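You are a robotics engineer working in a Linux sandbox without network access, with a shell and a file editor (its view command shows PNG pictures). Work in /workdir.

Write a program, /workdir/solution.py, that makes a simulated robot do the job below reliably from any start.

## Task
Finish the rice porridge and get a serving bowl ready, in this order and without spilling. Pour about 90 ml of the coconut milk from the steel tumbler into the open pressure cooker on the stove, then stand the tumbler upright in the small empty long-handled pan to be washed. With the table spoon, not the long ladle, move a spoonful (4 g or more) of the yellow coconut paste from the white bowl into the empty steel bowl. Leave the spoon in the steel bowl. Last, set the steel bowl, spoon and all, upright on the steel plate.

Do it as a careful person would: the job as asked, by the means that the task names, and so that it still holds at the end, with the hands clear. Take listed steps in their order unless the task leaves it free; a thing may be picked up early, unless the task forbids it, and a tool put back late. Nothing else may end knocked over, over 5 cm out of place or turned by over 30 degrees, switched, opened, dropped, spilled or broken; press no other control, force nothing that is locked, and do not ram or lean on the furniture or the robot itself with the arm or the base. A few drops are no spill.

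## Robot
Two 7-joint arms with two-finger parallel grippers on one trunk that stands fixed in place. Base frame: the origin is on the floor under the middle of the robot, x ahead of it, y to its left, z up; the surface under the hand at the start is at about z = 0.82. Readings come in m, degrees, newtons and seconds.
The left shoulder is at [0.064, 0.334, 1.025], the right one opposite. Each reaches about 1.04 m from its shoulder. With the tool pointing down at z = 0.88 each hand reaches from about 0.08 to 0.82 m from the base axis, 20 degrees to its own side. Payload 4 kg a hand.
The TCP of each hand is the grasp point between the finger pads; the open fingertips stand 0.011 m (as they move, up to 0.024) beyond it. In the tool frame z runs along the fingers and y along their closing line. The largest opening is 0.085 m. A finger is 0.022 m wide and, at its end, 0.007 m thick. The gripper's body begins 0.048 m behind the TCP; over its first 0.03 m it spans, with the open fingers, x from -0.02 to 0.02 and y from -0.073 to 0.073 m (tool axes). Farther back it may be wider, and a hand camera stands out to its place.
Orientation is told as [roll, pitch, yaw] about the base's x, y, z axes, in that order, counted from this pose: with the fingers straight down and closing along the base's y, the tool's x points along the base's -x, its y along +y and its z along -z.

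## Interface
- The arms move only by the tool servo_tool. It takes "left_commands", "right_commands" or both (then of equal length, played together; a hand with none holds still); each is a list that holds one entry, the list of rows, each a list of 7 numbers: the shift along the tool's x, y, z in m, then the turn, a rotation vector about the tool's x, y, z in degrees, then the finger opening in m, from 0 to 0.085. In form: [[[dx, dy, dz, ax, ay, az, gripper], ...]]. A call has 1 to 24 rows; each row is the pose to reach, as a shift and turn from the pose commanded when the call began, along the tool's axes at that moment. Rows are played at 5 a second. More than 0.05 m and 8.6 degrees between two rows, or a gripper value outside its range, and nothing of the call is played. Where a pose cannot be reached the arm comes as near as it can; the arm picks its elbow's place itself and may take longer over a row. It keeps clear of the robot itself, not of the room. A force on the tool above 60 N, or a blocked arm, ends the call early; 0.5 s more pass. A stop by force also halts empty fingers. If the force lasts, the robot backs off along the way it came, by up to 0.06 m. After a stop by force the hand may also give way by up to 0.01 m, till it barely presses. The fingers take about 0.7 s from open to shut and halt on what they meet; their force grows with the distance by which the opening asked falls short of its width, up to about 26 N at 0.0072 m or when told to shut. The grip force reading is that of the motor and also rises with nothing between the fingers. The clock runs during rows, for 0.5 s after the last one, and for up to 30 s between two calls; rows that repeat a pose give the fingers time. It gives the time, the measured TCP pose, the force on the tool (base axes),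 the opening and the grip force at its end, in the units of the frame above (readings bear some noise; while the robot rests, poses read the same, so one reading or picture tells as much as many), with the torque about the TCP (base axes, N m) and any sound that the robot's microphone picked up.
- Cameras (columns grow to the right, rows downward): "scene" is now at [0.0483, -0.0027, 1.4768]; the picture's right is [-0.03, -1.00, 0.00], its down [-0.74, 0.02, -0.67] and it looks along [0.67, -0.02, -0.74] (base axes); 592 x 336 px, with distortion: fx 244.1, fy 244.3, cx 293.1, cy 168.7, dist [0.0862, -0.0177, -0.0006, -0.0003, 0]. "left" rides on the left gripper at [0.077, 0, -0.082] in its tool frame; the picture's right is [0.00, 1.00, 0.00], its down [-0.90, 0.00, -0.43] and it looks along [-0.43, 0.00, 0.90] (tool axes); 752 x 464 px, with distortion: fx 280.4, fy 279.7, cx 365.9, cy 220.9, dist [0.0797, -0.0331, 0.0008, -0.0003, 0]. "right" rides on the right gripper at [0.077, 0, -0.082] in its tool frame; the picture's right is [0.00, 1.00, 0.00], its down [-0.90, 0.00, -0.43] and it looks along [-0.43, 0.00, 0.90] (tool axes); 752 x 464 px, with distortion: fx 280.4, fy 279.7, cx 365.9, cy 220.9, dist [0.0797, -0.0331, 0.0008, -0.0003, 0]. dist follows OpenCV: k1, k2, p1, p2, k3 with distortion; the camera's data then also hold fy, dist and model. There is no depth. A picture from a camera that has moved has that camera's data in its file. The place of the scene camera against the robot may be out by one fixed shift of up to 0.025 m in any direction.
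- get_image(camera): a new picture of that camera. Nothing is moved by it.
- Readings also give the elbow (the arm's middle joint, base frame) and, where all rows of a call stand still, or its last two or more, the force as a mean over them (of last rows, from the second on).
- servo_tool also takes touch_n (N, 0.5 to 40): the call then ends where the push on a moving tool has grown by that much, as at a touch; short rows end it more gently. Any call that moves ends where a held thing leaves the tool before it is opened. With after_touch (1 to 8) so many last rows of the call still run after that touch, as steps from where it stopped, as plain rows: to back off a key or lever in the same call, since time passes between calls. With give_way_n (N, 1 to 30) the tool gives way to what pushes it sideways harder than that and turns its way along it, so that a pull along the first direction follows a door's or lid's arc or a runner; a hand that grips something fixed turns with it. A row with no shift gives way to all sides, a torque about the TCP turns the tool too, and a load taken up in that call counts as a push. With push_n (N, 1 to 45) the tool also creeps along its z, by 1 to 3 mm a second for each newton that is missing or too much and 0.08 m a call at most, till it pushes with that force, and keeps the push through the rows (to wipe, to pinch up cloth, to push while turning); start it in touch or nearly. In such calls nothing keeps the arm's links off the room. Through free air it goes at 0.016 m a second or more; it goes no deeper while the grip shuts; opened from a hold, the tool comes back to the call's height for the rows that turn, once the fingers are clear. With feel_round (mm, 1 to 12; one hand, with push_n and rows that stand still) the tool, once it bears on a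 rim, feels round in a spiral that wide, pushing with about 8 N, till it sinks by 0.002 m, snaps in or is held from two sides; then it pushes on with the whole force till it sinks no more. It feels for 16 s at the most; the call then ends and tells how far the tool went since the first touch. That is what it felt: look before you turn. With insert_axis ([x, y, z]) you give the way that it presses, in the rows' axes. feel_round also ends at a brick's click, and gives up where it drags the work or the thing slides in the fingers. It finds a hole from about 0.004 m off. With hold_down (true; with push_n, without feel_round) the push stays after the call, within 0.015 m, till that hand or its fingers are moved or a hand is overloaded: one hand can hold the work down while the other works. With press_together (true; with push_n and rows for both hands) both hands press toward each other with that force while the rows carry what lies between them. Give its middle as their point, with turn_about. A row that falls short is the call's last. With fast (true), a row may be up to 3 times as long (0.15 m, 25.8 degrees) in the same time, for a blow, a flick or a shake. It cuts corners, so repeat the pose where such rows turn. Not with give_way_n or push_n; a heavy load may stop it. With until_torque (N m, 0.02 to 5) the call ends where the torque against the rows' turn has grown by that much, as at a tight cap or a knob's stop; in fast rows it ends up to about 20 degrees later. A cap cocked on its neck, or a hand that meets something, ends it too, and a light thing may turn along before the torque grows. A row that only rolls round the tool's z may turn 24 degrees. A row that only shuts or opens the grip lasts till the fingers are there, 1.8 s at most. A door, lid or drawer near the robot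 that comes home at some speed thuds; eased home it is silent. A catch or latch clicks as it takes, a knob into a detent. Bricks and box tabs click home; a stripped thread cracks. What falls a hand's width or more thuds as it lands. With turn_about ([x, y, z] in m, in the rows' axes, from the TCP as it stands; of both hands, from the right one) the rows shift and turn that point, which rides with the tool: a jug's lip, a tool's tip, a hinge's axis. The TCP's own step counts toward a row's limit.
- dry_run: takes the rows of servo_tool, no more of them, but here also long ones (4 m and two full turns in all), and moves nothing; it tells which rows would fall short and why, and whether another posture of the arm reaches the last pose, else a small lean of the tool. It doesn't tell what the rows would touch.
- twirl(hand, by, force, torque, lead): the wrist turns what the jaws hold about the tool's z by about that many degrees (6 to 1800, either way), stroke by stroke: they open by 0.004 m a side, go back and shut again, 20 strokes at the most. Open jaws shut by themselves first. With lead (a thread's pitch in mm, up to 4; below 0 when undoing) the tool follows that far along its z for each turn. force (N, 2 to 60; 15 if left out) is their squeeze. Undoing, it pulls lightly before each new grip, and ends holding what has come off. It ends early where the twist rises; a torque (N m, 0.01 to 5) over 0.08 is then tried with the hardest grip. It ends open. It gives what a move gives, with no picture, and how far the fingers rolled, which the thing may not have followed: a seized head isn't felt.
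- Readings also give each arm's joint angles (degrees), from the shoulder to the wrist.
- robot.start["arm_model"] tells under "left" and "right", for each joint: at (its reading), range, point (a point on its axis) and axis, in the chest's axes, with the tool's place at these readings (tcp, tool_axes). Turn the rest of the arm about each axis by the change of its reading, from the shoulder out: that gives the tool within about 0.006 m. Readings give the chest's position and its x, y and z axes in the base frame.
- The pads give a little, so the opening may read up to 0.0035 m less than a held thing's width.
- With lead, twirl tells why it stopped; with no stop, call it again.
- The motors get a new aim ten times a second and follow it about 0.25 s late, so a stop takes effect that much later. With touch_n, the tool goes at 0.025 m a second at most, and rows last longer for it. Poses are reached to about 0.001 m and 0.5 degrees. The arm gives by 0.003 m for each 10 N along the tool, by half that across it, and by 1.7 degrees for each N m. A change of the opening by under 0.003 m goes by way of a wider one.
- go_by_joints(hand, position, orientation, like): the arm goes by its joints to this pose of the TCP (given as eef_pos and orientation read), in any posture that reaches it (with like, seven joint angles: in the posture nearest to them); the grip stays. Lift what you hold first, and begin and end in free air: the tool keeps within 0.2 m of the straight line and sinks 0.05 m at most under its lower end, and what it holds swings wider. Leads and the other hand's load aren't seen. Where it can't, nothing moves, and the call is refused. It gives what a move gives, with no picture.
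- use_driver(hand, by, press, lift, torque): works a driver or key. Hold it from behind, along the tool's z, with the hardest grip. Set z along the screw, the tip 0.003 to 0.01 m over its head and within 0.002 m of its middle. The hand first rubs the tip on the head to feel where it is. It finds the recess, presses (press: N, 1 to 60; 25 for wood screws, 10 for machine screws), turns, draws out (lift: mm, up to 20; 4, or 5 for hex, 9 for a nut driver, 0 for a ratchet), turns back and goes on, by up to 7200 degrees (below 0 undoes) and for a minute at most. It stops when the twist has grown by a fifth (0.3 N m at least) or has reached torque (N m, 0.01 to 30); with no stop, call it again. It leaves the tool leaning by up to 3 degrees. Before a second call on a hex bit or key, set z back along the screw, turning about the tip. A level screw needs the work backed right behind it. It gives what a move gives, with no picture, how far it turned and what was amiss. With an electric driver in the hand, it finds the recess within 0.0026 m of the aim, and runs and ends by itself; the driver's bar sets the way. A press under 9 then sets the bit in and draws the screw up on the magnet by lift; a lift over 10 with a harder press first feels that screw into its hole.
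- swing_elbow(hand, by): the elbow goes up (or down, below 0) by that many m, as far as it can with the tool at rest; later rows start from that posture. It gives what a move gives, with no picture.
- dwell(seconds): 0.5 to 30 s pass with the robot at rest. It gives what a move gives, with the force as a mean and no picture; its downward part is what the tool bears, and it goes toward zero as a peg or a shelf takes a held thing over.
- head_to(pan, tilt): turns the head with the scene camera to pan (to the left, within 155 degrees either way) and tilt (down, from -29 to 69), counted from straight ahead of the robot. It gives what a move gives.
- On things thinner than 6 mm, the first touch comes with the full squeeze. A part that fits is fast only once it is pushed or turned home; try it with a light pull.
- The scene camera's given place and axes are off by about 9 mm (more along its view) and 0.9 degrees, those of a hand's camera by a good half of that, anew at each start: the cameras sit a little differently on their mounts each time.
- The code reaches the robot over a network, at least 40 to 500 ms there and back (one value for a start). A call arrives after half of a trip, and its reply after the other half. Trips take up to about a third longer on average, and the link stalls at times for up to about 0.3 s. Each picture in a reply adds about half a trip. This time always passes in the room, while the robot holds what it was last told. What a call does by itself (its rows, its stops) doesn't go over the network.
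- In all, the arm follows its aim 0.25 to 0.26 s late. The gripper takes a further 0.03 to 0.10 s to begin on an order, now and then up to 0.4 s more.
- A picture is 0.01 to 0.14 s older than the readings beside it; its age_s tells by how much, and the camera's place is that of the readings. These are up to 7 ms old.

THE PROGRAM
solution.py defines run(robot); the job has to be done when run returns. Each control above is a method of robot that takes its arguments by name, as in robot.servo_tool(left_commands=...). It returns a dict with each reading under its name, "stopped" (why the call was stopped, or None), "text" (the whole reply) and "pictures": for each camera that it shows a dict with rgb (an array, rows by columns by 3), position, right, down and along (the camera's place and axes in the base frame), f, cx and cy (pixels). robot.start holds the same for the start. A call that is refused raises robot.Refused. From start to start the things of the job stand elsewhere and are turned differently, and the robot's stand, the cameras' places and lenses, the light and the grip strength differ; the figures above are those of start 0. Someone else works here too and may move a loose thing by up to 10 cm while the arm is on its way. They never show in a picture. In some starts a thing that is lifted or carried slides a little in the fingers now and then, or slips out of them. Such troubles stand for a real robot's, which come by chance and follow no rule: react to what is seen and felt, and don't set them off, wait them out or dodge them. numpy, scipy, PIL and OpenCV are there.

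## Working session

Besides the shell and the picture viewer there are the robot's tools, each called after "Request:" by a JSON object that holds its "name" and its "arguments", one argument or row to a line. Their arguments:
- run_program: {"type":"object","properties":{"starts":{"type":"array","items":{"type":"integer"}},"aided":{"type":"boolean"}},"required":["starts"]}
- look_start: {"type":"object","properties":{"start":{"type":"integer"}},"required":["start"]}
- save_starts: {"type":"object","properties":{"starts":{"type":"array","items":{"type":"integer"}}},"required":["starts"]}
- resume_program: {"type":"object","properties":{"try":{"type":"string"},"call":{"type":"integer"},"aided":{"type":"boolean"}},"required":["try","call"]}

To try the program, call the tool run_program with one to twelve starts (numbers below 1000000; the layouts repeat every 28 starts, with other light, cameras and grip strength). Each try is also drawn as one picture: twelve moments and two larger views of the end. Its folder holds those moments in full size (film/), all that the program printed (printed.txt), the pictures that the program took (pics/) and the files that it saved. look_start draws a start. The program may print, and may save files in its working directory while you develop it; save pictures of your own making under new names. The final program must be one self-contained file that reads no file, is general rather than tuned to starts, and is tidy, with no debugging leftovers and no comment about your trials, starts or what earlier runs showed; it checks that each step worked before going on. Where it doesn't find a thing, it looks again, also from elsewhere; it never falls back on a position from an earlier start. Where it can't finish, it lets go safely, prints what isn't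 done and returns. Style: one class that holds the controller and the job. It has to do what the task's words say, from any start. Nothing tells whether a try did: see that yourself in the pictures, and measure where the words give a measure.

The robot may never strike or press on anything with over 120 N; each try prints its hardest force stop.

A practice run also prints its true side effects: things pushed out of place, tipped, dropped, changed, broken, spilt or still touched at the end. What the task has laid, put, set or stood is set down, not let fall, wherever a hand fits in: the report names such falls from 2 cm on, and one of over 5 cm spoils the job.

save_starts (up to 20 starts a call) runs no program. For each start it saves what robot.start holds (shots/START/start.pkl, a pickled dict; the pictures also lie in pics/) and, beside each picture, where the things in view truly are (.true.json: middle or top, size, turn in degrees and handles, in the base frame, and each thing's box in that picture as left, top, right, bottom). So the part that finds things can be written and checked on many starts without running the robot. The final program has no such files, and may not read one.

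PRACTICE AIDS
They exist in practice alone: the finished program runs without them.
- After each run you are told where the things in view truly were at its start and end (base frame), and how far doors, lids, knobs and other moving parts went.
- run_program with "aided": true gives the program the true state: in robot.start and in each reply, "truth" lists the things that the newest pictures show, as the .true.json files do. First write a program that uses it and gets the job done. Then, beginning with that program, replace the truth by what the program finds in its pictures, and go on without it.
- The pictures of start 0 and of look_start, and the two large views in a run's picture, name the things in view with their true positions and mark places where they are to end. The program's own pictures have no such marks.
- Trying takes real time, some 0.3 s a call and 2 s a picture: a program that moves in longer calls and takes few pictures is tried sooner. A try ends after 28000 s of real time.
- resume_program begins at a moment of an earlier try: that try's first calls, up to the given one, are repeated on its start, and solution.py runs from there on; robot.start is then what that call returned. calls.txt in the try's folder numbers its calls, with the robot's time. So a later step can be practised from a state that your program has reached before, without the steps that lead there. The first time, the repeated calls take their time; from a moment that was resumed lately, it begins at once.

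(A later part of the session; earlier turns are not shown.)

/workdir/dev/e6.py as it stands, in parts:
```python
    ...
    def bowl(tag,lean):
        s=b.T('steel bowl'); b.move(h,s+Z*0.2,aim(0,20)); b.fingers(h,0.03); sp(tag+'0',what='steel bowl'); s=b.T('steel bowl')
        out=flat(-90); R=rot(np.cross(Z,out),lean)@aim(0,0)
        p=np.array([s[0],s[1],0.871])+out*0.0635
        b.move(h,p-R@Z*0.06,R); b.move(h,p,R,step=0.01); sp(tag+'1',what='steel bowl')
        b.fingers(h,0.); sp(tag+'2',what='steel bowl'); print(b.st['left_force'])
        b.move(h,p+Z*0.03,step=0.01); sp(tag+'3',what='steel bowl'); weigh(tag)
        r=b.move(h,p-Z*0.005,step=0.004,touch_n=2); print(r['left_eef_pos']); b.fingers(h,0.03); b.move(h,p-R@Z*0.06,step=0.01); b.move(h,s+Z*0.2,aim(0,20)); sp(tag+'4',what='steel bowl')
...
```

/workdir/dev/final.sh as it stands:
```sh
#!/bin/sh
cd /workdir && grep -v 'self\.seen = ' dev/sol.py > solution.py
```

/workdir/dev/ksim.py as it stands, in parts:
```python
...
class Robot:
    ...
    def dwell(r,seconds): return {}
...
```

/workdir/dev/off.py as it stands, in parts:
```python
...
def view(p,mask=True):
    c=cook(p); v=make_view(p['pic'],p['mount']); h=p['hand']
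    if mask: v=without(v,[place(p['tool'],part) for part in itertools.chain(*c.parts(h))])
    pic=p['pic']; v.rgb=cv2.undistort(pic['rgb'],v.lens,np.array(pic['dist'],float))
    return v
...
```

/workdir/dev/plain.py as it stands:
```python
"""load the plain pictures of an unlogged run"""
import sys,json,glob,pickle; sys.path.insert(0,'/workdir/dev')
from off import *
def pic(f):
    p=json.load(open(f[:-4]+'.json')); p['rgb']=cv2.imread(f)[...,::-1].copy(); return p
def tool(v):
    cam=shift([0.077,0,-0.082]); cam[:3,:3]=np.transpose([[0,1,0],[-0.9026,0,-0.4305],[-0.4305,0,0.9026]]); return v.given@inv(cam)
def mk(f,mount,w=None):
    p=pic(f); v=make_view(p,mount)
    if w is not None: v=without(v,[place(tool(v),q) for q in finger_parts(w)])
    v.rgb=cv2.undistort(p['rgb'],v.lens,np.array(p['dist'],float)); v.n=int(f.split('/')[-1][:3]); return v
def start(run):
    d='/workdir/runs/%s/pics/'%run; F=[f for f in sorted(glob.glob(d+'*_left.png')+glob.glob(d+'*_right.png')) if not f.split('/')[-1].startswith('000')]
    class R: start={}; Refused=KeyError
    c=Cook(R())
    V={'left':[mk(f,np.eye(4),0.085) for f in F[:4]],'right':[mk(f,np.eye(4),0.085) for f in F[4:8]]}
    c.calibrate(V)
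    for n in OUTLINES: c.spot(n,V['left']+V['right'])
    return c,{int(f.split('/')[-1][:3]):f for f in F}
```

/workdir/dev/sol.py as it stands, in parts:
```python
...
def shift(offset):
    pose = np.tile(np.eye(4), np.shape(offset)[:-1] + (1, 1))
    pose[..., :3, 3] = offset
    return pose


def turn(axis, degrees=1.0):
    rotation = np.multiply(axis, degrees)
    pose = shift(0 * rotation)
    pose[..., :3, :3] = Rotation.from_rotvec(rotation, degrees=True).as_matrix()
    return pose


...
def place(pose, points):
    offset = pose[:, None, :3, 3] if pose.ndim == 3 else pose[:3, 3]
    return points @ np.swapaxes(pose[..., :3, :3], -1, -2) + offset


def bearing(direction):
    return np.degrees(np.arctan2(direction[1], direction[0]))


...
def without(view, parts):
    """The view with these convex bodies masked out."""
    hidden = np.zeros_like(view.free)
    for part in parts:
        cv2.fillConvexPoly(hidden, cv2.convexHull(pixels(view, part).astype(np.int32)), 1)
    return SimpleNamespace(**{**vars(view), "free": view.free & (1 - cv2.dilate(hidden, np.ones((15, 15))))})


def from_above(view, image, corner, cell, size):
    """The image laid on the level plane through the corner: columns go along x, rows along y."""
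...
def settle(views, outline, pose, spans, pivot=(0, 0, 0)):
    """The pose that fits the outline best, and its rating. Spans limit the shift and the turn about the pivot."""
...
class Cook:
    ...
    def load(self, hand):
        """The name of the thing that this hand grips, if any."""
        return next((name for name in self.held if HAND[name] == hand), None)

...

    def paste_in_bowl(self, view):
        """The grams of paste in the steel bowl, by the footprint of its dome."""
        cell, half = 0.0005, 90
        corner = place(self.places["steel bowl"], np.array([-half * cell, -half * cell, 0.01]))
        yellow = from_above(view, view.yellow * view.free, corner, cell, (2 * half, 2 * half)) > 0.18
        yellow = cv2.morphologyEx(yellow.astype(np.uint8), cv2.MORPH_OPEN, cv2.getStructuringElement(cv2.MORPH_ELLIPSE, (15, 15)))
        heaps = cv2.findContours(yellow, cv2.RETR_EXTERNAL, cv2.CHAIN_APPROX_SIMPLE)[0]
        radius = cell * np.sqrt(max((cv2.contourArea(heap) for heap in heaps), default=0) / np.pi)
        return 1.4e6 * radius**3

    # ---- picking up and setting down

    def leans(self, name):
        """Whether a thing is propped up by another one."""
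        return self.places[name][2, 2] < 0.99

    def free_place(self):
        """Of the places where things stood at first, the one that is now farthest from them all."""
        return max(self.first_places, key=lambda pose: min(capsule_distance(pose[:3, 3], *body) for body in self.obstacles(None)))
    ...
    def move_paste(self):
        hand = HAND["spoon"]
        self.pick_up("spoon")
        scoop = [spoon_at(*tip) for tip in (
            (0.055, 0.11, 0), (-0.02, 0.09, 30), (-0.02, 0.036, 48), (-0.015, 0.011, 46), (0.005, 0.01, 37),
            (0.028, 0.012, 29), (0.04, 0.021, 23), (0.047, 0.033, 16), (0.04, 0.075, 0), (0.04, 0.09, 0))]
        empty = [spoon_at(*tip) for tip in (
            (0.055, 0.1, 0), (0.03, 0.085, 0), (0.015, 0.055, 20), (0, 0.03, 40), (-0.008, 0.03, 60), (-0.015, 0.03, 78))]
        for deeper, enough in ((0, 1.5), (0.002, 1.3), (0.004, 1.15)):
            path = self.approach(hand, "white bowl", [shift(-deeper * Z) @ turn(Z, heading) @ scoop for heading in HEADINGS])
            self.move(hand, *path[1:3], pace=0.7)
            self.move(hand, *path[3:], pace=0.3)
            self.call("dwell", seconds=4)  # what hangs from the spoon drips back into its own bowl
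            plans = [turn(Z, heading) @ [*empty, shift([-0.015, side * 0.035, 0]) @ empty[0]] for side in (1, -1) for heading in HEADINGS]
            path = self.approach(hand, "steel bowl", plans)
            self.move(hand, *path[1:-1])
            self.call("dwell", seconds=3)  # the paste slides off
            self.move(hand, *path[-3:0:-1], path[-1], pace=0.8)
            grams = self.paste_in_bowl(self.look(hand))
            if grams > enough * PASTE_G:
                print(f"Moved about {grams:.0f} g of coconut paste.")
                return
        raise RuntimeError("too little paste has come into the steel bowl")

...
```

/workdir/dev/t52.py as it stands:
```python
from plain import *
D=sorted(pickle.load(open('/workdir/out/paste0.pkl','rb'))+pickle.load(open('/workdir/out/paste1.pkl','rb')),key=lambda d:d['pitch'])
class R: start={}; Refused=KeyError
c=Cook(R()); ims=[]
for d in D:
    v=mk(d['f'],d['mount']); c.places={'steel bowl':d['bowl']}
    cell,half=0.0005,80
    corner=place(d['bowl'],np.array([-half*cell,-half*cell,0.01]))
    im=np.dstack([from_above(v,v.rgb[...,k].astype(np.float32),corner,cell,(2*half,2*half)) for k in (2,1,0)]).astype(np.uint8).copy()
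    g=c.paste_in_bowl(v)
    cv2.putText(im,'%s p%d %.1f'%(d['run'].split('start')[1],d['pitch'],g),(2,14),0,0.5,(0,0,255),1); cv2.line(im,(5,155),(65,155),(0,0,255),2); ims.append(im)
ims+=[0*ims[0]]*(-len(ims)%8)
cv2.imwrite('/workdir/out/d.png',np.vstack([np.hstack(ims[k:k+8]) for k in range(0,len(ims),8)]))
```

Request:
{"name": "resume_program", "arguments": {
  "try": "043_start1051",
  "call": 99
}}

```text
start 1051: the program ran to its end; ended at 861 s after 93 calls; force stops 0; side effects: paste spoon is still touched; picture: runs/044_start1051/film.png
truly, at the start (base frame, m): tumbler of coconut milk middle [0.666, -0.126, 0.866], turned -88.0 degrees; pressure cooker middle [0.843, 0.008, 1.003], turned -90.0 degrees; milk pan middle [0.565, -0.45, 0.869], turned -108.0 degrees; spoon middle [0.353, 0.068, 0.829], turned -32.0 degrees; white bowl of coconut paste middle [0.547, 0.19, 0.85], turned -7.0 degrees; steel bowl middle [0.444, 0.382, 0.845], turned 41.0 degrees; steel plate top [0.4, -0.14, 0.821], turned -90.0 degrees; right burner knob middle [0.716, -0.341, 0.873], turned to 0.0 degrees (shut 0.0, open 180.0); lighter button middle [0.767, -0.182, 0.916], slid to -0.0 (shut 0.0, open 0.014); steel plate middle [0.4, -0.14, 0.83], turned -90.0 degrees; gas lighter middle [0.855, -0.189, 0.915], turned -94.0 degrees; ladle middle [0.368, -0.677, 0.825], turned -89.0 degrees
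truly, at the end (base frame, m): tumbler of coconut milk middle [0.589, -0.378, 0.871], turned -144.0 degrees; pressure cooker middle [0.843, 0.008, 1.003], turned -90.0 degrees; milk pan middle [0.565, -0.45, 0.869], turned -108.0 degrees; spoon middle [0.452, 0.422, 0.911], turned -100.0 degrees; white bowl of coconut paste middle [0.547, 0.19, 0.85], turned -7.0 degrees; steel bowl middle [0.444, 0.382, 0.845], turned 41.0 degrees; steel plate top [0.4, -0.14, 0.821], turned -90.0 degrees; ladle middle [0.368, -0.677, 0.825], turned -89.0 degrees; top left drawer unit drawer middle [0.514, 0.737, 0.708], slid to 0.0 (shut 0.0, open 0.475); onion middle [0.48, -0.93, 0.859], turned -90.0 degrees; pressure weight middle [0.785, 0.215, 0.837], turned -90.0 degrees; right burner knob middle [0.716, -0.341, 0.873], turned to 0.0 degrees (shut 0.0, open 180.0); cooker lid middle [0.868, 0.432, 0.845], turned -152.0 degrees; garlic bulb middle [0.51, -1.0, 0.846], turned -50.0 degrees
truly, parts that move: right burner knob turns from 0 (shut) to 180 (open) degrees: 0 at the start, 0 to 0 on the way, 0 at the end; lighter button slides from 0 (shut) to 14 (open) mm: -0 at the start, -0 to -0 on the way, -0 at the end; top left drawer unit drawer slides from 0 (shut) to 475 (open) mm: 0 at the start, 0 to 0 on the way, 0 at the end; left burner knob turns from 0 (shut) to 180 (open) degrees: 0 at the start, 0 to 0 on the way, 0 at the end; right pot cupboard door turns from 0 (shut) to 108 (open) degrees: 0 at the start, 0 to 0 on the way, 0 at the end; left pot cupboard door turns from 0 (shut) to 108 (open) degrees: 0 at the start, 0 to 0 on the way, 0 at the end
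[0.4584, 0.4617, 0.9328] [0.1, 17.3, 80.1]
1 40 mean -0.5032 sd 0.1479
5 40 mean -0.4723 sd 0.0781
30 12 mean -0.4742 sd 0.0239
```

```bash
cd /workdir; cat > solution.py <<'E'
import numpy as np
def run(robot):
    print(robot.start['left_eef_pos'], robot.start['left_orientation'])
    robot.dwell(seconds=2)
    w=np.array([robot.dwell(seconds=30)['left_mean force'][2] for _ in range(16)])
    print('mean %.4f sd %.4f'%(w.mean(),w.std(ddof=1)))
E
```

```text
(no output)
```

Request:
{"name": "resume_program", "arguments": {
  "try": "043_start1051",
  "call": 108
}}

```text
start 1051: the program ran to its end; ended at 716 s after 17 calls; force stops 0; side effects: paste spoon is still touched; picture: runs/045_start1051/film.png
truly, at the start (base frame, m): tumbler of coconut milk middle [0.666, -0.126, 0.866], turned -88.0 degrees; pressure cooker middle [0.843, 0.008, 1.003], turned -90.0 degrees; milk pan middle [0.565, -0.45, 0.869], turned -108.0 degrees; spoon middle [0.353, 0.068, 0.829], turned -32.0 degrees; white bowl of coconut paste middle [0.547, 0.19, 0.85], turned -7.0 degrees; steel bowl middle [0.444, 0.382, 0.845], turned 41.0 degrees; steel plate top [0.4, -0.14, 0.821], turned -90.0 degrees; right burner knob middle [0.716, -0.341, 0.873], turned to 0.0 degrees (shut 0.0, open 180.0); lighter button middle [0.767, -0.182, 0.916], slid to -0.0 (shut 0.0, open 0.014); steel plate middle [0.4, -0.14, 0.83], turned -90.0 degrees; gas lighter middle [0.855, -0.189, 0.915], turned -94.0 degrees; ladle middle [0.368, -0.677, 0.825], turned -89.0 degrees
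truly, at the end (base frame, m): tumbler of coconut milk middle [0.589, -0.378, 0.871], turned -144.0 degrees; pressure cooker middle [0.843, 0.008, 1.003], turned -90.0 degrees; milk pan middle [0.565, -0.45, 0.869], turned -108.0 degrees; spoon middle [0.451, 0.42, 0.915], turned -100.0 degrees; white bowl of coconut paste middle [0.547, 0.19, 0.85], turned -7.0 degrees; steel bowl middle [0.444, 0.382, 0.845], turned 41.0 degrees; steel plate top [0.4, -0.14, 0.821], turned -90.0 degrees; ladle middle [0.368, -0.677, 0.825], turned -89.0 degrees; top left drawer unit drawer middle [0.514, 0.737, 0.708], slid to 0.0 (shut 0.0, open 0.475); onion middle [0.48, -0.93, 0.859], turned -90.0 degrees; pressure weight middle [0.785, 0.215, 0.837], turned -90.0 degrees; right burner knob middle [0.716, -0.341, 0.873], turned to 0.0 degrees (shut 0.0, open 180.0); cooker lid middle [0.868, 0.432, 0.845], turned -152.0 degrees; garlic bulb middle [0.51, -1.0, 0.846], turned -50.0 degrees
truly, parts that move: right burner knob turns from 0 (shut) to 180 (open) degrees: 0 at the start, 0 to 0 on the way, 0 at the end; lighter button slides from 0 (shut) to 14 (open) mm: -0 at the start, -0 to -0 on the way, -0 at the end; top left drawer unit drawer slides from 0 (shut) to 475 (open) mm: 0 at the start, 0 to 0 on the way, 0 at the end; second left drawer unit drawer slides from 0 (shut) to 475 (open) mm: 0 at the start, 0 to 0 on the way, 0 at the end
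[0.4577, 0.4609, 0.9338] [-0.2, 19.3, 79.8]
mean -0.4500 sd 0.0395
```

```bash
cd /workdir; cp dev/final_v9.py solution.py
```

```text
(no output)
```

```bash
cd /workdir; python3 - <<'E'
s=open('dev/sol.py').read()
a=s.index('    def paste_in_bowl'); b=s.index('    # ---- picking up and setting down')
new='''    def paste_in_bowl(self, view):
        """The grams of paste in the steel bowl. A heap is as high as it is wide, but for the thin smear around it."""
        cell, half, smear = 0.0005, 90, 0.003
        corner = place(self.places["steel bowl"], np.array([-half * cell, -half * cell, 0.01]))
        yellow = np.uint8(from_above(view, view.yellow * view.free, corner, cell, (2 * half, 2 * half)) > 0.18)
        heaps = cv2.findContours(yellow, cv2.RETR_EXTERNAL, cv2.CHAIN_APPROX_SIMPLE)[0]
        inward = cell * cv2.distanceTransform(np.pad(cv2.drawContours(yellow, heaps, -1, 1, cv2.FILLED), 1), cv2.DIST_L2, 5)
        return 1.5e6 * cell**2 * np.sum(np.maximum(inward - smear, 0))

'''
open('dev/sol.py','w').write(s[:a]+new+s[b:])
E
cat dev/off.py | head -20; cd dev; python3 t52.py; sed -i 's/^runs=.*/runs=["027_start%d"%s for s in (57,62,68,73)]/; /^cv2.imwrite/d' t50.py; python3 t50.py
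```

```text
"""offline helpers on logged pictures"""
import sys; sys.path.insert(0,'/workdir/dev')
from sol import *
import sol, pv
np.set_printoptions(precision=3,suppress=True,linewidth=200)
def cook(p):
    class R: start={}; Refused=KeyError
    c=Cook(R()); h=p['hand']; c.places=dict(p['places']); c.held=dict(p['held']); c.counter=p['counter']; c.mount[h]=p['mount']
    c.readings[h+'_gripper_width']=p['width']; c.tool=lambda hand:p['tool']
    return c
def view(p,mask=True):
    c=cook(p); v=make_view(p['pic'],p['mount']); h=p['hand']
    if mask: v=without(v,[place(p['tool'],part) for part in itertools.chain(*c.parts(h))])
    pic=p['pic']; v.rgb=cv2.undistort(pic['rgb'],v.lens,np.array(pic['dist'],float))
    return v
def draw(v,lines,centre=None,half=110,scale=2,dots=True):
    im=cv2.resize(v.rgb,None,fx=scale,fy=scale,interpolation=cv2.INTER_CUBIC)
    for L,col in lines:
        for q in ((pixels(v,L)+0.5)*scale-0.5)[::3]: cv2.circle(im,tuple(np.round(q).astype(int).tolist()),1,col,-1)
    if centre is not None:
027_start57 91 8.8
027_start62 91 11.7
027_start68 94 10.3
027_start73 91 8.6
```

View /workdir/out/d.png

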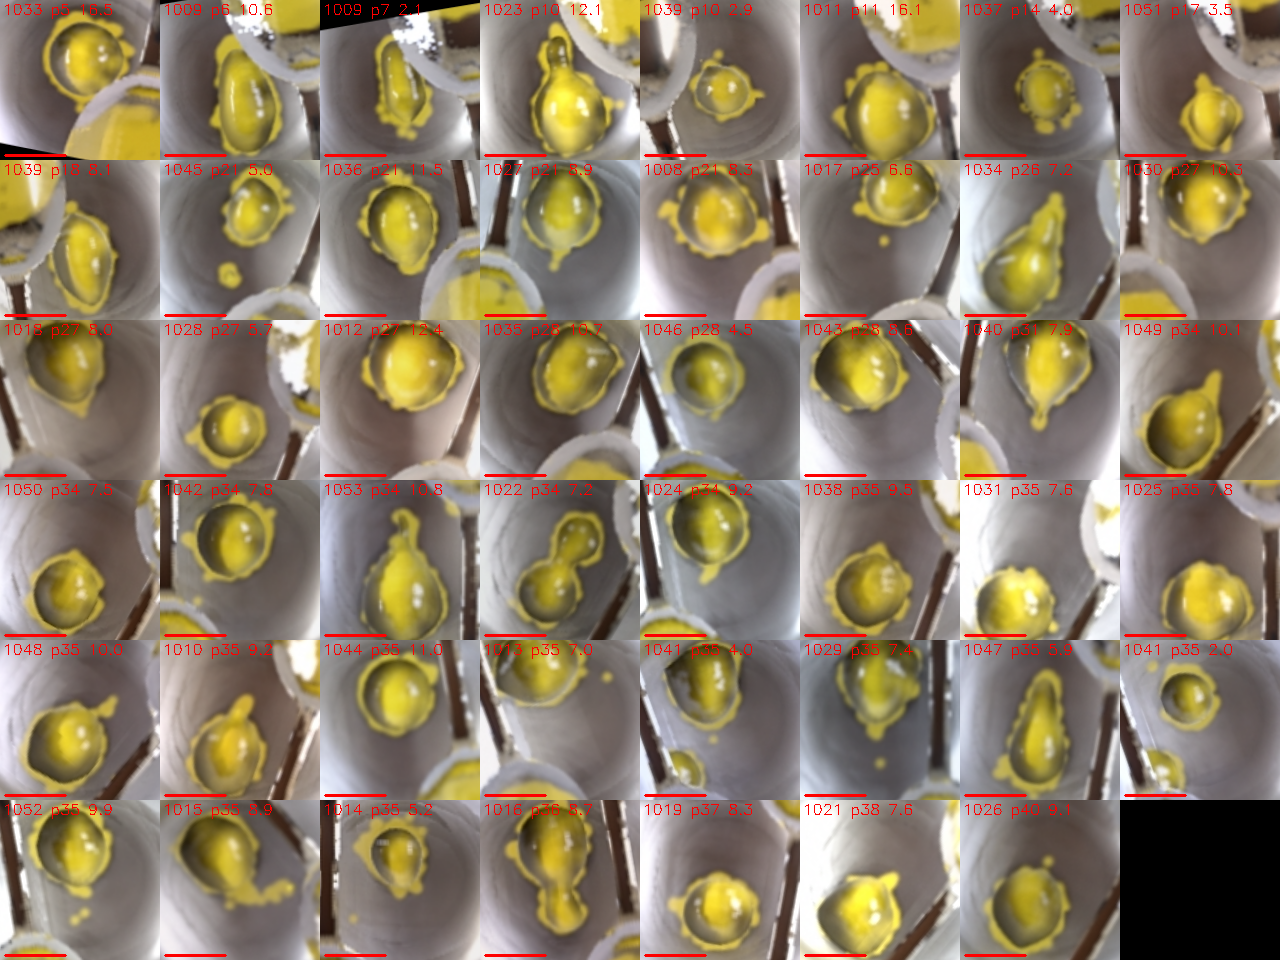

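```bash
cd /workdir; cat > dev/t53.py <<'E'
from plain import *
D=sorted(pickle.load(open('/workdir/out/paste0.pkl','rb'))+pickle.load(open('/workdir/out/paste1.pkl','rb')),key=lambda d:d['pitch'])
def est(view,bowl,half,thr,close,smear=0.003):
    cell=0.0005
    corner=place(bowl,np.array([-half*cell,-half*cell,0.01]))
    yellow=np.uint8(from_above(view,view.yellow*view.free,corner,cell,(2*half,2*half))>thr)
    if close: yellow=cv2.morphologyEx(yellow,cv2.MORPH_CLOSE,np.ones((close,close)))
    heaps=cv2.findContours(yellow,cv2.RETR_EXTERNAL,cv2.CHAIN_APPROX_SIMPLE)[0]
    m=cv2.drawContours(yellow,heaps,-1,1,cv2.FILLED)
    inward=cell*cv2.distanceTransform(np.pad(m,1),cv2.DIST_L2,5)
    return 1.3e6*cell**2*np.sum(np.maximum(inward-smear,0)),m
ims=[]
for d in D:
    v=mk(d['f'],d['mount']); t=tool(v)
    hd=bearing(np.cross(t[:3,1],Z)); 
    best=None
    for h in (hd,hd+180):
        p=shift(t[:3,3])@turn(Z,h)@shift([0.041,0,-0.024])
        for _ in range(2): p,r=settle([v],SPOON,p,IN_HAND['spoon'][1],place(inv(inv(t)@p),0.012*Z))
        if best is None or r>best[1]: best=(p,r)
    vm=without(v,[place(best[0],q) for q in BODIES['spoon']])
    res=[est(vm,d['bowl'],*a) for a in ((90,.18,0),(110,.18,0),(110,.18,5),(110,.13,0))]
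    print(d['run'][-4:],d['n'],'%.2f'%best[1],' '.join('%5.1f'%r[0] for r in res))
    cell,half=0.0005,110
    corner=place(d['bowl'],np.array([-half*cell,-half*cell,0.01]))
    im=np.dstack([from_above(v,v.rgb[...,k].astype(np.float32),corner,cell,(2*half,2*half)) for k in (2,1,0)]).astype(np.uint8).copy()
    cv2.drawContours(im,cv2.findContours(res[2][1],cv2.RETR_EXTERNAL,cv2.CHAIN_APPROX_SIMPLE)[0],-1,(255,0,0),1)
    im=cv2.resize(im,(165,165),interpolation=cv2.INTER_AREA)
    cv2.putText(im,'%s %.1f'%(d['run'].split('start')[1],res[2][0]),(2,160),0,0.5,(0,0,255),1); ims.append(im)
ims+=[0*ims[0]]*(-len(ims)%8)
cv2.imwrite('/workdir/out/d.png',np.vstack([np.hstack(ims[k:k+8]) for k in range(0,len(ims),8)]))
E
cd dev; python3 t53.py | paste - - 
```

```text
1033 129 0.27   0.0   0.0   0.0   0.0	1009 148 0.35   5.9   5.9   6.0   6.3
1009 128 0.35   1.5   1.5   2.0   2.1	1023 128 0.33   8.5   8.5   8.7   9.3
1039 186 0.33   2.1   2.1   2.2   2.4	1011 130 0.29   7.3   7.3   7.6   8.4
1037 159 0.36   3.0   3.0   3.4   3.7	1051 128 0.35   2.9   2.9   2.9   3.2
1039 205 0.36   3.8   3.8   4.3   4.6	1045 159 0.34   4.3   4.3   4.5   4.9
1036 152 0.34   7.8   7.8   7.8   8.2	1027 132 0.34   5.1   5.1   5.3   6.1
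1008 128 0.33   4.8   4.8   7.4   9.9	1017 128 0.32   5.7   6.4   6.6   7.8
1034 136 0.29   6.3   6.3   6.5   8.7	1030 131 0.29   8.9  13.4  13.5  15.8
1018 163 0.27   7.0   7.2   9.2  12.4	1028 131 0.32   4.7   4.7   4.7   5.0
1012 133 0.34  10.7  10.9  11.4  13.2	1035 135 0.33   7.9   8.0   9.0  10.7
1046 162 0.32   3.6   3.6   3.7   4.5	1043 129 0.32   6.1   6.1   6.3   8.1
1040 130 0.31   6.8  11.7  13.6  15.4	1049 129 0.33   5.3   5.3   5.4   5.7
1050 128 0.33   6.5   6.5   6.7   7.1	1042 132 0.35   5.8   5.8   6.7   8.1
1053 129 0.33   8.6   9.1   9.2  11.1	1022 128 0.32   6.1   6.1   6.2   6.9
1024 164 0.32   8.0  10.8  10.9  11.5	1038 131 0.36   8.2  13.8  13.9  14.8
1031 165 0.31   6.5   7.7   7.8   9.1	1025 130 0.33   6.2   7.1   8.4  10.3
1048 133 0.32   8.2   8.2   8.3   8.9	1010 132 0.33   7.3   7.3   7.3   9.1
1044 130 0.31   9.5  14.6  14.6  15.4	1013 162 0.32   6.0   9.6   9.8  14.3
1041 153 0.36   3.5   3.5   3.6   4.1	1029 129 0.34   6.4   7.5   7.5   8.8
1047 131 0.33   5.1   5.6   6.1   7.0	1041 133 0.37   1.7   1.7   1.8   2.0
1052 128 0.31   5.8   5.8   5.9   7.7	1015 161 0.32   7.4   7.4   7.4   8.3
1014 153 0.36   4.5   4.5   4.5   4.9	1016 129 0.34   7.6   9.5  13.1  13.8
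1019 130 0.33   6.9   6.9   6.9   7.6	1021 127 0.34   6.6   6.6   6.6   8.7
1026 128 0.32   7.9   8.0   8.0   9.0	
```

View /workdir/out/d.png

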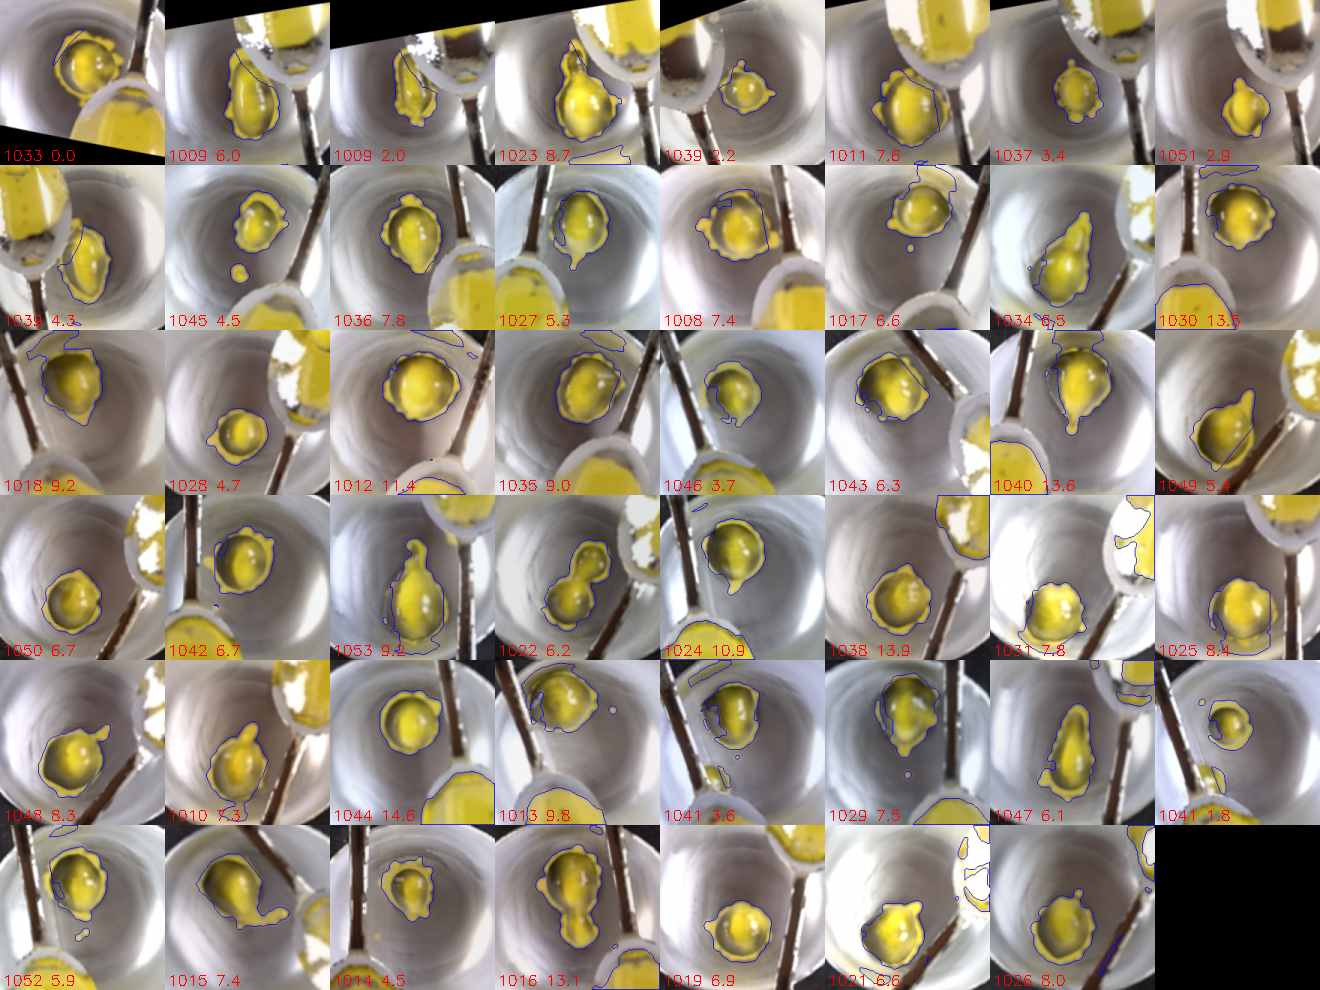

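```bash
cd /workdir; python3 - <<'E'
s=open('dev/sol.py').read()
a=s.index('    def paste_in_bowl'); b=s.index('    # ---- picking up and setting down')
new='''    def paste_in_bowl(self, view):
        """The grams of paste in the steel bowl. It heaps up from its edge inward, after a thin smear that counts for nothing."""
        cell, half, smear = 0.0005, 90, 0.003
        corner = place(self.places["steel bowl"], np.array([-half * cell, -half * cell, 0.01]))
        yellow = from_above(view, view.yellow * view.free, corner, cell, (2 * half, 2 * half)) > 0.18
        heaps = cv2.morphologyEx(np.pad(np.uint8(yellow), 5), cv2.MORPH_CLOSE, np.ones((5, 5)))
        cv2.drawContours(heaps, cv2.findContours(heaps, cv2.RETR_EXTERNAL, cv2.CHAIN_APPROX_SIMPLE)[0], -1, 1, cv2.FILLED)
        inward = cell * cv2.distanceTransform(heaps, cv2.DIST_L2, 5)
        return 1.3e6 * cell**2 * np.sum(np.maximum(inward - smear, 0))

'''
s=s[:a]+new+s[b:]
s=s.replace("for deeper, enough in ((0, 1.5), (0.002, 1.3), (0.004, 1.15)):","for deeper, enough in ((0, 1.45), (0.002, 1.3), (0.004, 1.2)):")
open('dev/sol.py','w').write(s)
E
cd dev; python3 t50.py; cd ..; grep -il -E "weigh|mean|grams" runs/0[01]*/printed.txt runs/02[0-6]*/printed.txt | head -20; grep -h -i -E "weigh|poured" runs/00*/printed.txt runs/01[0-4]*/printed.txt | cut -c1-150 | head -40; cat dev/log.py; cat dev/meas.py | head -30
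```

```text
027_start57 91 8.3
027_start62 91 10.2
027_start68 94 9.0
027_start73 91 7.6
runs/002_start0/printed.txt
{'stopped': None, 'text': 'right hand would fall short: row 2 (row 2: joint 4 at its end (1 is at the shoulder); short by 0.61 m and 0.0 degrees; no c
Poured 84 ml of coconut milk.
Poured 89 ml of coconut milk.
Poured 90 ml of coconut milk.
Poured 88 ml of coconut milk.
Poured 87 ml of coconut milk.
Poured 91 ml of coconut milk.
Poured 87 ml of coconut milk.
Poured 96 ml of coconut milk.
Poured 93 ml of coconut milk.
Poured 91 ml of coconut milk.
Poured 89 ml of coconut milk.
Poured 90 ml of coconut milk.
Poured 91 ml of coconut milk.
Poured 92 ml of coconut milk.
Poured 80 ml of coconut milk.
Poured 91 ml of coconut milk.
Poured 87 ml of coconut milk.
Poured 95 ml of coconut milk.
Poured 92 ml of coconut milk.
Poured 92 ml of coconut milk.


# ---- development only
import pickle, traceback
np.set_printoptions(precision=3,suppress=True,linewidth=200)
_LOG=open('log.txt','w'); _P=[]; WEIGH=0
def _log(*a): print(*a,file=_LOG,flush=True)
def _truth(c,L):
    for t in L or []:
        if 'centre' not in t or 'yaw' not in t: continue
        p=np.array(t['centre']); n=t['name']
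        k={'tumbl':'tumbler','press':'cooker','milk ':'pan','white':'white bowl'}.get(n[:5],n).replace('steel plate','plate')
        if k=='pan': p=p-place(turn(Z,t['yaw']),np.array([0.0752,-0.0038,0]))
        if k=='cooker':
            if 'cooker' in c.T: continue
            p=p+[0.058,-0.009,0]
        c.T[k]=(p,t['yaw'],t['tilt'])
class Dev(Cook):
    T={}; milk=None
    def call(s,control,**a):
        r=super().call(control,**a); s.n=getattr(s,'n',0)+1
        if control=='get_image':
            _truth(s,r.get('truth')); h=a['camera']; pic=dict(r['pictures'][h]); pic['rgb']=cv2.imencode('.png',pic['rgb'])[1]
            _P.append(dict(hand=h,pic=pic,T=dict(s.T),tool=s.tool(h),width=s.readings[h+'_gripper_width'],mount=s.mount[h],held=dict(s.held),places=dict(s.places),counter=s.counter,time=s.readings['time'],where=[f.name for f in traceback.extract_stack()][-8:-1]))
            _log('%.0f'%s.readings['time'],'pic',len(_P)-1,h,'call',s.n)
        elif r.get('stopped'): _log('%.0f'%s.readings['time'],'stop',r['stopped'][:70],[s.readings[h+k] for h in SIDE if h+'_commands' in a for k in('_eef_pos','_force','_gripper_width')])
        if 'sound' in r.get('text','') : _log('   SOUND',[l for l in r['text'].split('\n') if 'sound' in l])
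        return r
    def reaches(s,hand,path):
        s.n+=1; real=s.robot
        class R:
            def dry_run(_,**a): s.dry=real.dry_run(**a); return s.dry
        s.robot=R()
        try: ok=super().reaches(hand,path)
        finally: s.robot=real
        if not ok: _log('   dry_run says no: heading %.0f'%bearing(place(turn(Z,90),path[-1][:3,1])),s.readings[hand+'_joint angles'],s.dry['text'].replace('\n',' | ')[:600])
        return ok
    def spot_leaning_spoon(s,bowl,views,least=0.25):
        ok=super().spot_leaning_spoon(bowl,views,least); t=s.T.get('spoon'); P=s.seen[2]
        _log('   laid',bowl,len(views),ok,'%.2f'%s.seen[1],'yaw %.0f'%bearing(P[:3,0]),'' if t is None else 'true %d %d err %s'%(*t[1:],(place(P,0.009*Z)-t[0])*1000)); return ok
    def spot_tipped_bowl(s,views):
        import time; t0=time.process_time(); ok=super().spot_tipped_bowl(views); t=s.T.get('steel bowl'); P=s.places['steel bowl'] if ok else s.seen[2]
        _log('   tipped',len(views),ok,'%.2f'%s.seen[1],P[:3,3],'axis',P[:3,2],'' if t is None else 'true tilt %d err %s'%(t[2],(place(P,0.025*Z)-t[0])*1000),'%.0f s'%(time.process_time()-t0)); return ok
    def could_be(s,*a):
        s.seen0=s.seen; return super().could_be(*a)
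    def spot(s,name,views,reach=None,least=0.36):
        ok=super().spot(name,views,reach,least); P=s.places[name] if ok else s.seen[2]; t=s.T.get(name)
        _log('   spot',name,len(views),reach,ok,'%.2f'%s.seen[1],P[:2,3],'%.0f'%bearing(P[:3,0]),'' if t is None else 'err %s yaw %.0f'%((P[:2,3]-t[0][:2])*1000,t[1]))
        return ok
    def measure_grip(s,hand,view):
        n=s.load(hand); g=s.held[n]; super().measure_grip(hand,view); d=between(g,s.held[n]); P=s.tool(hand)@s.held[n]; t=s.T.get(n)
        _log('   grip',n,d[0]*1000,d[1],'w %.4f'%s.readings[hand+'_gripper_width'],'milk %s'%(s.milk and round(s.milk,1)) if n=='tumbler' else '','' if t is None else 'err %s tilt %d/%.0f'%((place(P,Z*{'tumbler':0.046,'spoon':0.009,'steel bowl':0.025}[n])-t[0])*1000,t[2],np.degrees(np.arccos(min(1,P[2,2])))))
        if WEIGH and n=='tumbler' and traceback.extract_stack()[-2].name in('pick_up','pour_milk'):
            _log('   weigh %.3f'%np.mean([s.call('dwell',seconds=30)[hand+'_mean force'][2] for _ in range(WEIGH)]))
    def travel(s,hand,paths,ignore=None,ranked=False):
        st=s.tool(hand); mv=s.move; W=[]; t0=s.readings['time']
        s.move=lambda h,*g,**k:(W.extend(g),_log('%.0f'%s.readings['time'],'go way near %.1f'%s.nearness(hand,[st,*g],None)),mv(h,*g,**k))
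        try: k=super().travel(hand,paths,ignore,ranked)
        finally: del s.move
        p=paths[k]
        _log('%.0f'%s.readings['time'],'at',ignore,'heading %.0f pitch %.0f'%(bearing(place(turn(Z,90),p[0][:3,1])),np.degrees(np.arccos(-p[0][2,2]))),'near %.1f'%s.nearness(hand,[p[0],*p],ignore),s.readings[hand+'_joint angles'])
        return k
    def paste_in_bowl(s,v):
        g=super().paste_in_bowl(v); _log('   paste %.1f'%g); return g
    def calibrate(s,v):
        super().calibrate(v); _log('   counter %.4f'%s.counter)
    def attempt(s,action):
        def f():
            try: action()
            except Exception as e: _log('%.0f'%s.readings['time'],'TROUBLE',e,'call',s.n,[(s.readings[h+'_gripper_width'],s.readings[h+'_joint angles']) for h in SIDE]); raise
        _log('%.0f'%s.readings['time'],'==',action.__name__,'call',getattr(s,'n',0)); return super().attempt(f)
def run(robot):
    c=Dev(robot)
    try: c.work()
    finally: pickle.dump(_P,open('pics.pkl','wb'))
from cam import *
np.set_printoptions(precision=4,suppress=True,linewidth=170)
def meas(V,x0,bands=(0.006,0.003,0.0015),sign=1,img=None,name=''):
    x=np.array(x0,float)
    for band in bands:
        E=[edge(v,x[:3],x[3],band,sign=sign,img=None if img is None else img(v)) for v in V]
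        o=least_squares(lambda x:np.concatenate([np.linalg.norm((v.on(e,x[2])-x[:3])[:,:2],axis=1)-x[3] for v,e in zip(V,E)]),x,loss='cauchy',f_scale=band/6,x_scale=[.01]*4); x=o.x
    print(name,x,np.mean(np.abs(o.fun)<0.0006))
    return V,x,E
def yel(v):
    a=v.rgb.astype(np.float32); return np.minimum(a[...,0],a[...,1])-a[...,2]
def grid(ims,nc,out):
    while len(ims)%nc: ims.append(np.zeros_like(ims[0]))
    cv2.imwrite(out,np.vstack([np.hstack(ims[i:i+nc]) for i in range(0,len(ims),nc)]))
```

```bash
cd /workdir; for f in $(grep -l "weigh" runs/*/log.txt); do echo $f $(grep -E "weigh" $f | awk '{print $2}' | tr '\n' ' ') $(grep -h Poured $(dirname $f)/printed.txt); done
```

```text
runs/011_start1/log.txt -2.210 -1.335 Poured 89 ml of coconut milk.
runs/011_start2/log.txt -2.215 -1.375 Poured 90 ml of coconut milk.
runs/011_start3/log.txt -2.220 -1.355 Poured 88 ml of coconut milk.
runs/011_start4/log.txt -2.235 -1.390 Poured 87 ml of coconut milk.
runs/011_start5/log.txt -2.210 -1.340 Poured 91 ml of coconut milk.
runs/011_start6/log.txt -2.240 -1.390 Poured 87 ml of coconut milk.
```

```bash
cd /workdir; cp dev/sol.py dev/sol_v10.py && sh dev/final.sh && cp solution.py dev/final_v10.py; diff dev/final_v9.py solution.py; awk 'length>135' solution.py | wc -l
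```

```text
762,763c762,763
<         """The grams of paste in the steel bowl, by the footprint of its dome."""
<         cell, half = 0.0005, 90
---
>         """The grams of paste in the steel bowl. It heaps up from its edge inward, after a thin smear that counts for nothing."""
>         cell, half, smear = 0.0005, 90, 0.003
766,769c766,769
<         yellow = cv2.morphologyEx(yellow.astype(np.uint8), cv2.MORPH_OPEN, cv2.getStructuringElement(cv2.MORPH_ELLIPSE, (15, 15)))
<         heaps = cv2.findContours(yellow, cv2.RETR_EXTERNAL, cv2.CHAIN_APPROX_SIMPLE)[0]
<         radius = cell * np.sqrt(max((cv2.contourArea(heap) for heap in heaps), default=0) / np.pi)
<         return 1.4e6 * radius**3
---
>         heaps = cv2.morphologyEx(np.pad(np.uint8(yellow), 5), cv2.MORPH_CLOSE, np.ones((5, 5)))
>         cv2.drawContours(heaps, cv2.findContours(heaps, cv2.RETR_EXTERNAL, cv2.CHAIN_APPROX_SIMPLE)[0], -1, 1, cv2.FILLED)
>         inward = cell * cv2.distanceTransform(heaps, cv2.DIST_L2, 5)
>         return 1.3e6 * cell**2 * np.sum(np.maximum(inward - smear, 0))
956c956
<         for deeper, enough in ((0, 1.5), (0.002, 1.3), (0.004, 1.15)):
---
>         for deeper, enough in ((0, 1.45), (0.002, 1.3), (0.004, 1.2)):
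3
```

Request:
{"name": "run_program", "arguments": {
  "starts": [1051,1037,1014]
}}

```text
start 1051: the program ran to its end; ended at 372 s after 202 calls; force stops 0; side effects: none; picture: runs/046_start1051/film.png
truly, at the start (base frame, m): tumbler of coconut milk middle [0.666, -0.126, 0.866], turned -88.0 degrees; pressure cooker middle [0.843, 0.008, 1.003], turned -90.0 degrees; milk pan middle [0.565, -0.45, 0.869], turned -108.0 degrees; spoon middle [0.353, 0.068, 0.829], turned -32.0 degrees; white bowl of coconut paste middle [0.547, 0.19, 0.85], turned -7.0 degrees; steel bowl middle [0.444, 0.382, 0.845], turned 41.0 degrees; steel plate top [0.4, -0.14, 0.821], turned -90.0 degrees; right burner knob middle [0.716, -0.341, 0.873], turned to 0.0 degrees (shut 0.0, open 180.0); lighter button middle [0.767, -0.182, 0.916], slid to -0.0 (shut 0.0, open 0.014); steel plate middle [0.4, -0.14, 0.83], turned -90.0 degrees; gas lighter middle [0.855, -0.189, 0.915], turned -94.0 degrees; ladle middle [0.368, -0.677, 0.825], turned -89.0 degrees
truly, at the end (base frame, m): tumbler of coconut milk middle [0.59, -0.381, 0.871], turned -146.0 degrees; pressure cooker middle [0.843, 0.008, 1.003], turned -90.0 degrees; milk pan middle [0.565, -0.45, 0.869], turned -108.0 degrees; spoon middle [0.44, -0.107, 0.87], turned -137.0 degrees; white bowl of coconut paste middle [0.547, 0.19, 0.85], turned -7.0 degrees; steel bowl middle [0.399, -0.143, 0.849], turned -5.0 degrees; steel plate top [0.4, -0.14, 0.821], turned -90.0 degrees; ladle middle [0.368, -0.677, 0.825], turned -89.0 degrees; onion middle [0.48, -0.93, 0.859], turned -90.0 degrees; top left drawer unit drawer middle [0.514, 0.737, 0.708], slid to 0.0 (shut 0.0, open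 0.475); right burner knob middle [0.716, -0.341, 0.873], turned to 0.0 degrees (shut 0.0, open 180.0); garlic bulb middle [0.51, -1.0, 0.846], turned -50.0 degrees
truly, parts that move: right burner knob turns from 0 (shut) to 180 (open) degrees: 0 at the start, 0 to 0 on the way, 0 at the end; lighter button slides from 0 (shut) to 14 (open) mm: -0 at the start, -0 to -0 on the way, -0 at the end; top left drawer unit drawer slides from 0 (shut) to 475 (open) mm: 0 at the start, 0 to 0 on the way, 0 at the end; left burner knob turns from 0 (shut) to 180 (open) degrees: 0 at the start, 0 to 0 on the way, 0 at the end; right pot cupboard door turns from 0 (shut) to 108 (open) degrees: 0 at the start, 0 to 0 on the way, 0 at the end; left pot cupboard door turns from 0 (shut) to 108 (open) degrees: 0 at the start, 0 to 0 on the way, 0 at the end; second left drawer unit drawer slides from 0 (shut) to 475 (open) mm: 0 at the start, 0 to 0 on the way, 0 at the end
Poured 93 ml of coconut milk.
Trouble: the spoon has slid too far in the fingers.
Moved about 11 g of coconut paste.
The job is done.

start 1037: the program ran to its end; ended at 327 s after 164 calls; force stops 0; side effects: none; picture: runs/046_start1037/film.png
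truly, at the start (base frame, m): tumbler of coconut milk middle [0.702, -0.104, 0.866], turned -86.0 degrees; pressure cooker middle [0.893, 0.008, 1.003], turned -90.0 degrees; milk pan middle [0.608, -0.36, 0.869], turned -172.0 degrees; spoon middle [0.384, 0.145, 0.829], turned -47.0 degrees; white bowl of coconut paste middle [0.578, 0.122, 0.85], turned 79.0 degrees; steel bowl middle [0.391, 0.352, 0.845], turned 86.0 degrees; steel plate top [0.461, -0.09, 0.821], turned 82.0 degrees; steel plate middle [0.461, -0.09, 0.83], turned 82.0 degrees; ladle middle [0.418, -0.677, 0.825], turned -89.0 degrees
truly, at the end (base frame, m): tumbler of coconut milk middle [0.683, -0.353, 0.871], turned -159.0 degrees; pressure cooker middle [0.893, 0.008, 1.003], turned -90.0 degrees; milk pan middle [0.607, -0.36, 0.869], turned -172.0 degrees; spoon middle [0.419, -0.064, 0.869], turned -28.0 degrees; white bowl of coconut paste middle [0.578, 0.122, 0.85], turned 79.0 degrees; steel bowl middle [0.464, -0.088, 0.849], turned 154.0 degrees; steel plate top [0.461, -0.09, 0.821], turned 82.0 degrees; ladle middle [0.418, -0.677, 0.825], turned -89.0 degrees; onion middle [0.53, -0.93, 0.859], turned -90.0 degrees; top left drawer unit drawer middle [0.564, 0.737, 0.708], slid to 0.0 (shut 0.0, open 0.475); garlic bulb middle [0.56, -1.0, 0.846], turned -50.0 degrees
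truly, parts that move: top left drawer unit drawer slides from 0 (shut) to 475 (open) mm: 0 at the start, 0 to 0 on the way, 0 at the end; left burner knob turns from 0 (shut) to 180 (open) degrees: 0 at the start, 0 to 0 on the way, 0 at the end; right burner knob turns from 0 (shut) to 180 (open) degrees: 0 at the start, 0 to 0 on the way, 0 at the end; lighter button slides from 0 (shut) to 14 (open) mm: -0 at the start, -0 to -0 on the way, -0 at the end; left pot cupboard door turns from 0 (shut) to 108 (open) degrees: 0 at the start, 0 to 0 on the way, 0 at the end; right pot cupboard door turns from 0 (shut) to 108 (open) degrees: 0 at the start, 0 to 0 on the way, 0 at the end
Poured 91 ml of coconut milk.
Moved about 10 g of coconut paste.
The job is done.

start 1014: the program ran to its end; ended at 363 s after 150 calls; force stops 0; side effects: none; picture: runs/046_start1014/film.png
truly, at the start (base frame, m): tumbler of coconut milk middle [0.669, -0.017, 0.866], turned 88.0 degrees; pressure cooker middle [0.893, 0.008, 1.003], turned -90.0 degrees; milk pan middle [0.661, -0.359, 0.869], turned -85.0 degrees; spoon middle [0.376, 0.294, 0.829], turned 92.0 degrees; white bowl of coconut paste middle [0.451, 0.072, 0.85], turned -176.0 degrees; steel bowl middle [0.505, 0.459, 0.845], turned -122.0 degrees; steel plate top [0.415, -0.181, 0.821], turned 9.0 degrees; steel plate middle [0.415, -0.181, 0.83], turned 9.0 degrees; right burner knob middle [0.766, -0.341, 0.873], turned to 0.0 degrees (shut 0.0, open 180.0); lighter button middle [0.817, -0.182, 0.916], slid to -0.0 (shut 0.0, open 0.014); ladle middle [0.418, -0.677, 0.825], turned -89.0 degrees
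truly, at the end (base frame, m): tumbler of coconut milk middle [0.66, -0.283, 0.871], turned -37.0 degrees; pressure cooker middle [0.893, 0.008, 1.003], turned -90.0 degrees; milk pan middle [0.661, -0.359, 0.869], turned -85.0 degrees; spoon middle [0.363, -0.201, 0.87], turned 19.0 degrees; white bowl of coconut paste middle [0.451, 0.072, 0.85], turned -176.0 degrees; steel bowl middle [0.416, -0.183, 0.849], turned 137.0 degrees; steel plate top [0.415, -0.181, 0.821], turned 9.0 degrees; ladle middle [0.418, -0.677, 0.825], turned -89.0 degrees; onion middle [0.53, -0.93, 0.859], turned -90.0 degrees; top left drawer unit drawer middle [0.564, 0.737, 0.708], slid to 0.0 (shut 0.0, open 0.475); garlic bulb middle [0.56, -1.0, 0.846], turned -50.0 degrees
truly, parts that move: right burner knob turns from 0 (shut) to 180 (open) degrees: 0 at the start, 0 to 0 on the way, 0 at the end; lighter button slides from 0 (shut) to 14 (open) mm: -0 at the start, -0 to -0 on the way, -0 at the end; top left drawer unit drawer slides from 0 (shut) to 475 (open) mm: 0 at the start, 0 to 0 on the way, 0 at the end; left burner knob turns from 0 (shut) to 180 (open) degrees: 0 at the start, 0 to 0 on the way, 0 at the end; left pot cupboard door turns from 0 (shut) to 108 (open) degrees: 0 at the start, 0 to 0 on the way, 0 at the end; right pot cupboard door turns from 0 (shut) to 108 (open) degrees: 0 at the start, 0 to 0 on the way, 0 at the end; second left drawer unit drawer slides from 0 (shut) to 475 (open) mm: 0 at the start, 0 to 0 on the way, 0 at the end
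Poured 91 ml of coconut milk.
Moved about 8 g of coconut paste.
The job is done.
```

```bash
cd /workdir; python3 - <<'E'
import cv2,numpy as np,glob
F=sorted(glob.glob('runs/046_start1051/pics/*_left.png'))[6:24]
ims=[]
for f in F:
    i=cv2.imread(f)[0:330,216:516]; i=cv2.resize(i,(210,231),interpolation=cv2.INTER_AREA); cv2.putText(i,f.split('/')[-1][:3],(4,225),0,0.6,(0,0,255),2); ims.append(i)
ims+=[0*ims[0]]*(-len(ims)%6)
cv2.imwrite('out/d.png',np.vstack([np.hstack(ims[k:k+6]) for k in range(0,len(ims),6)]))
E
```

```text
(no output)
```

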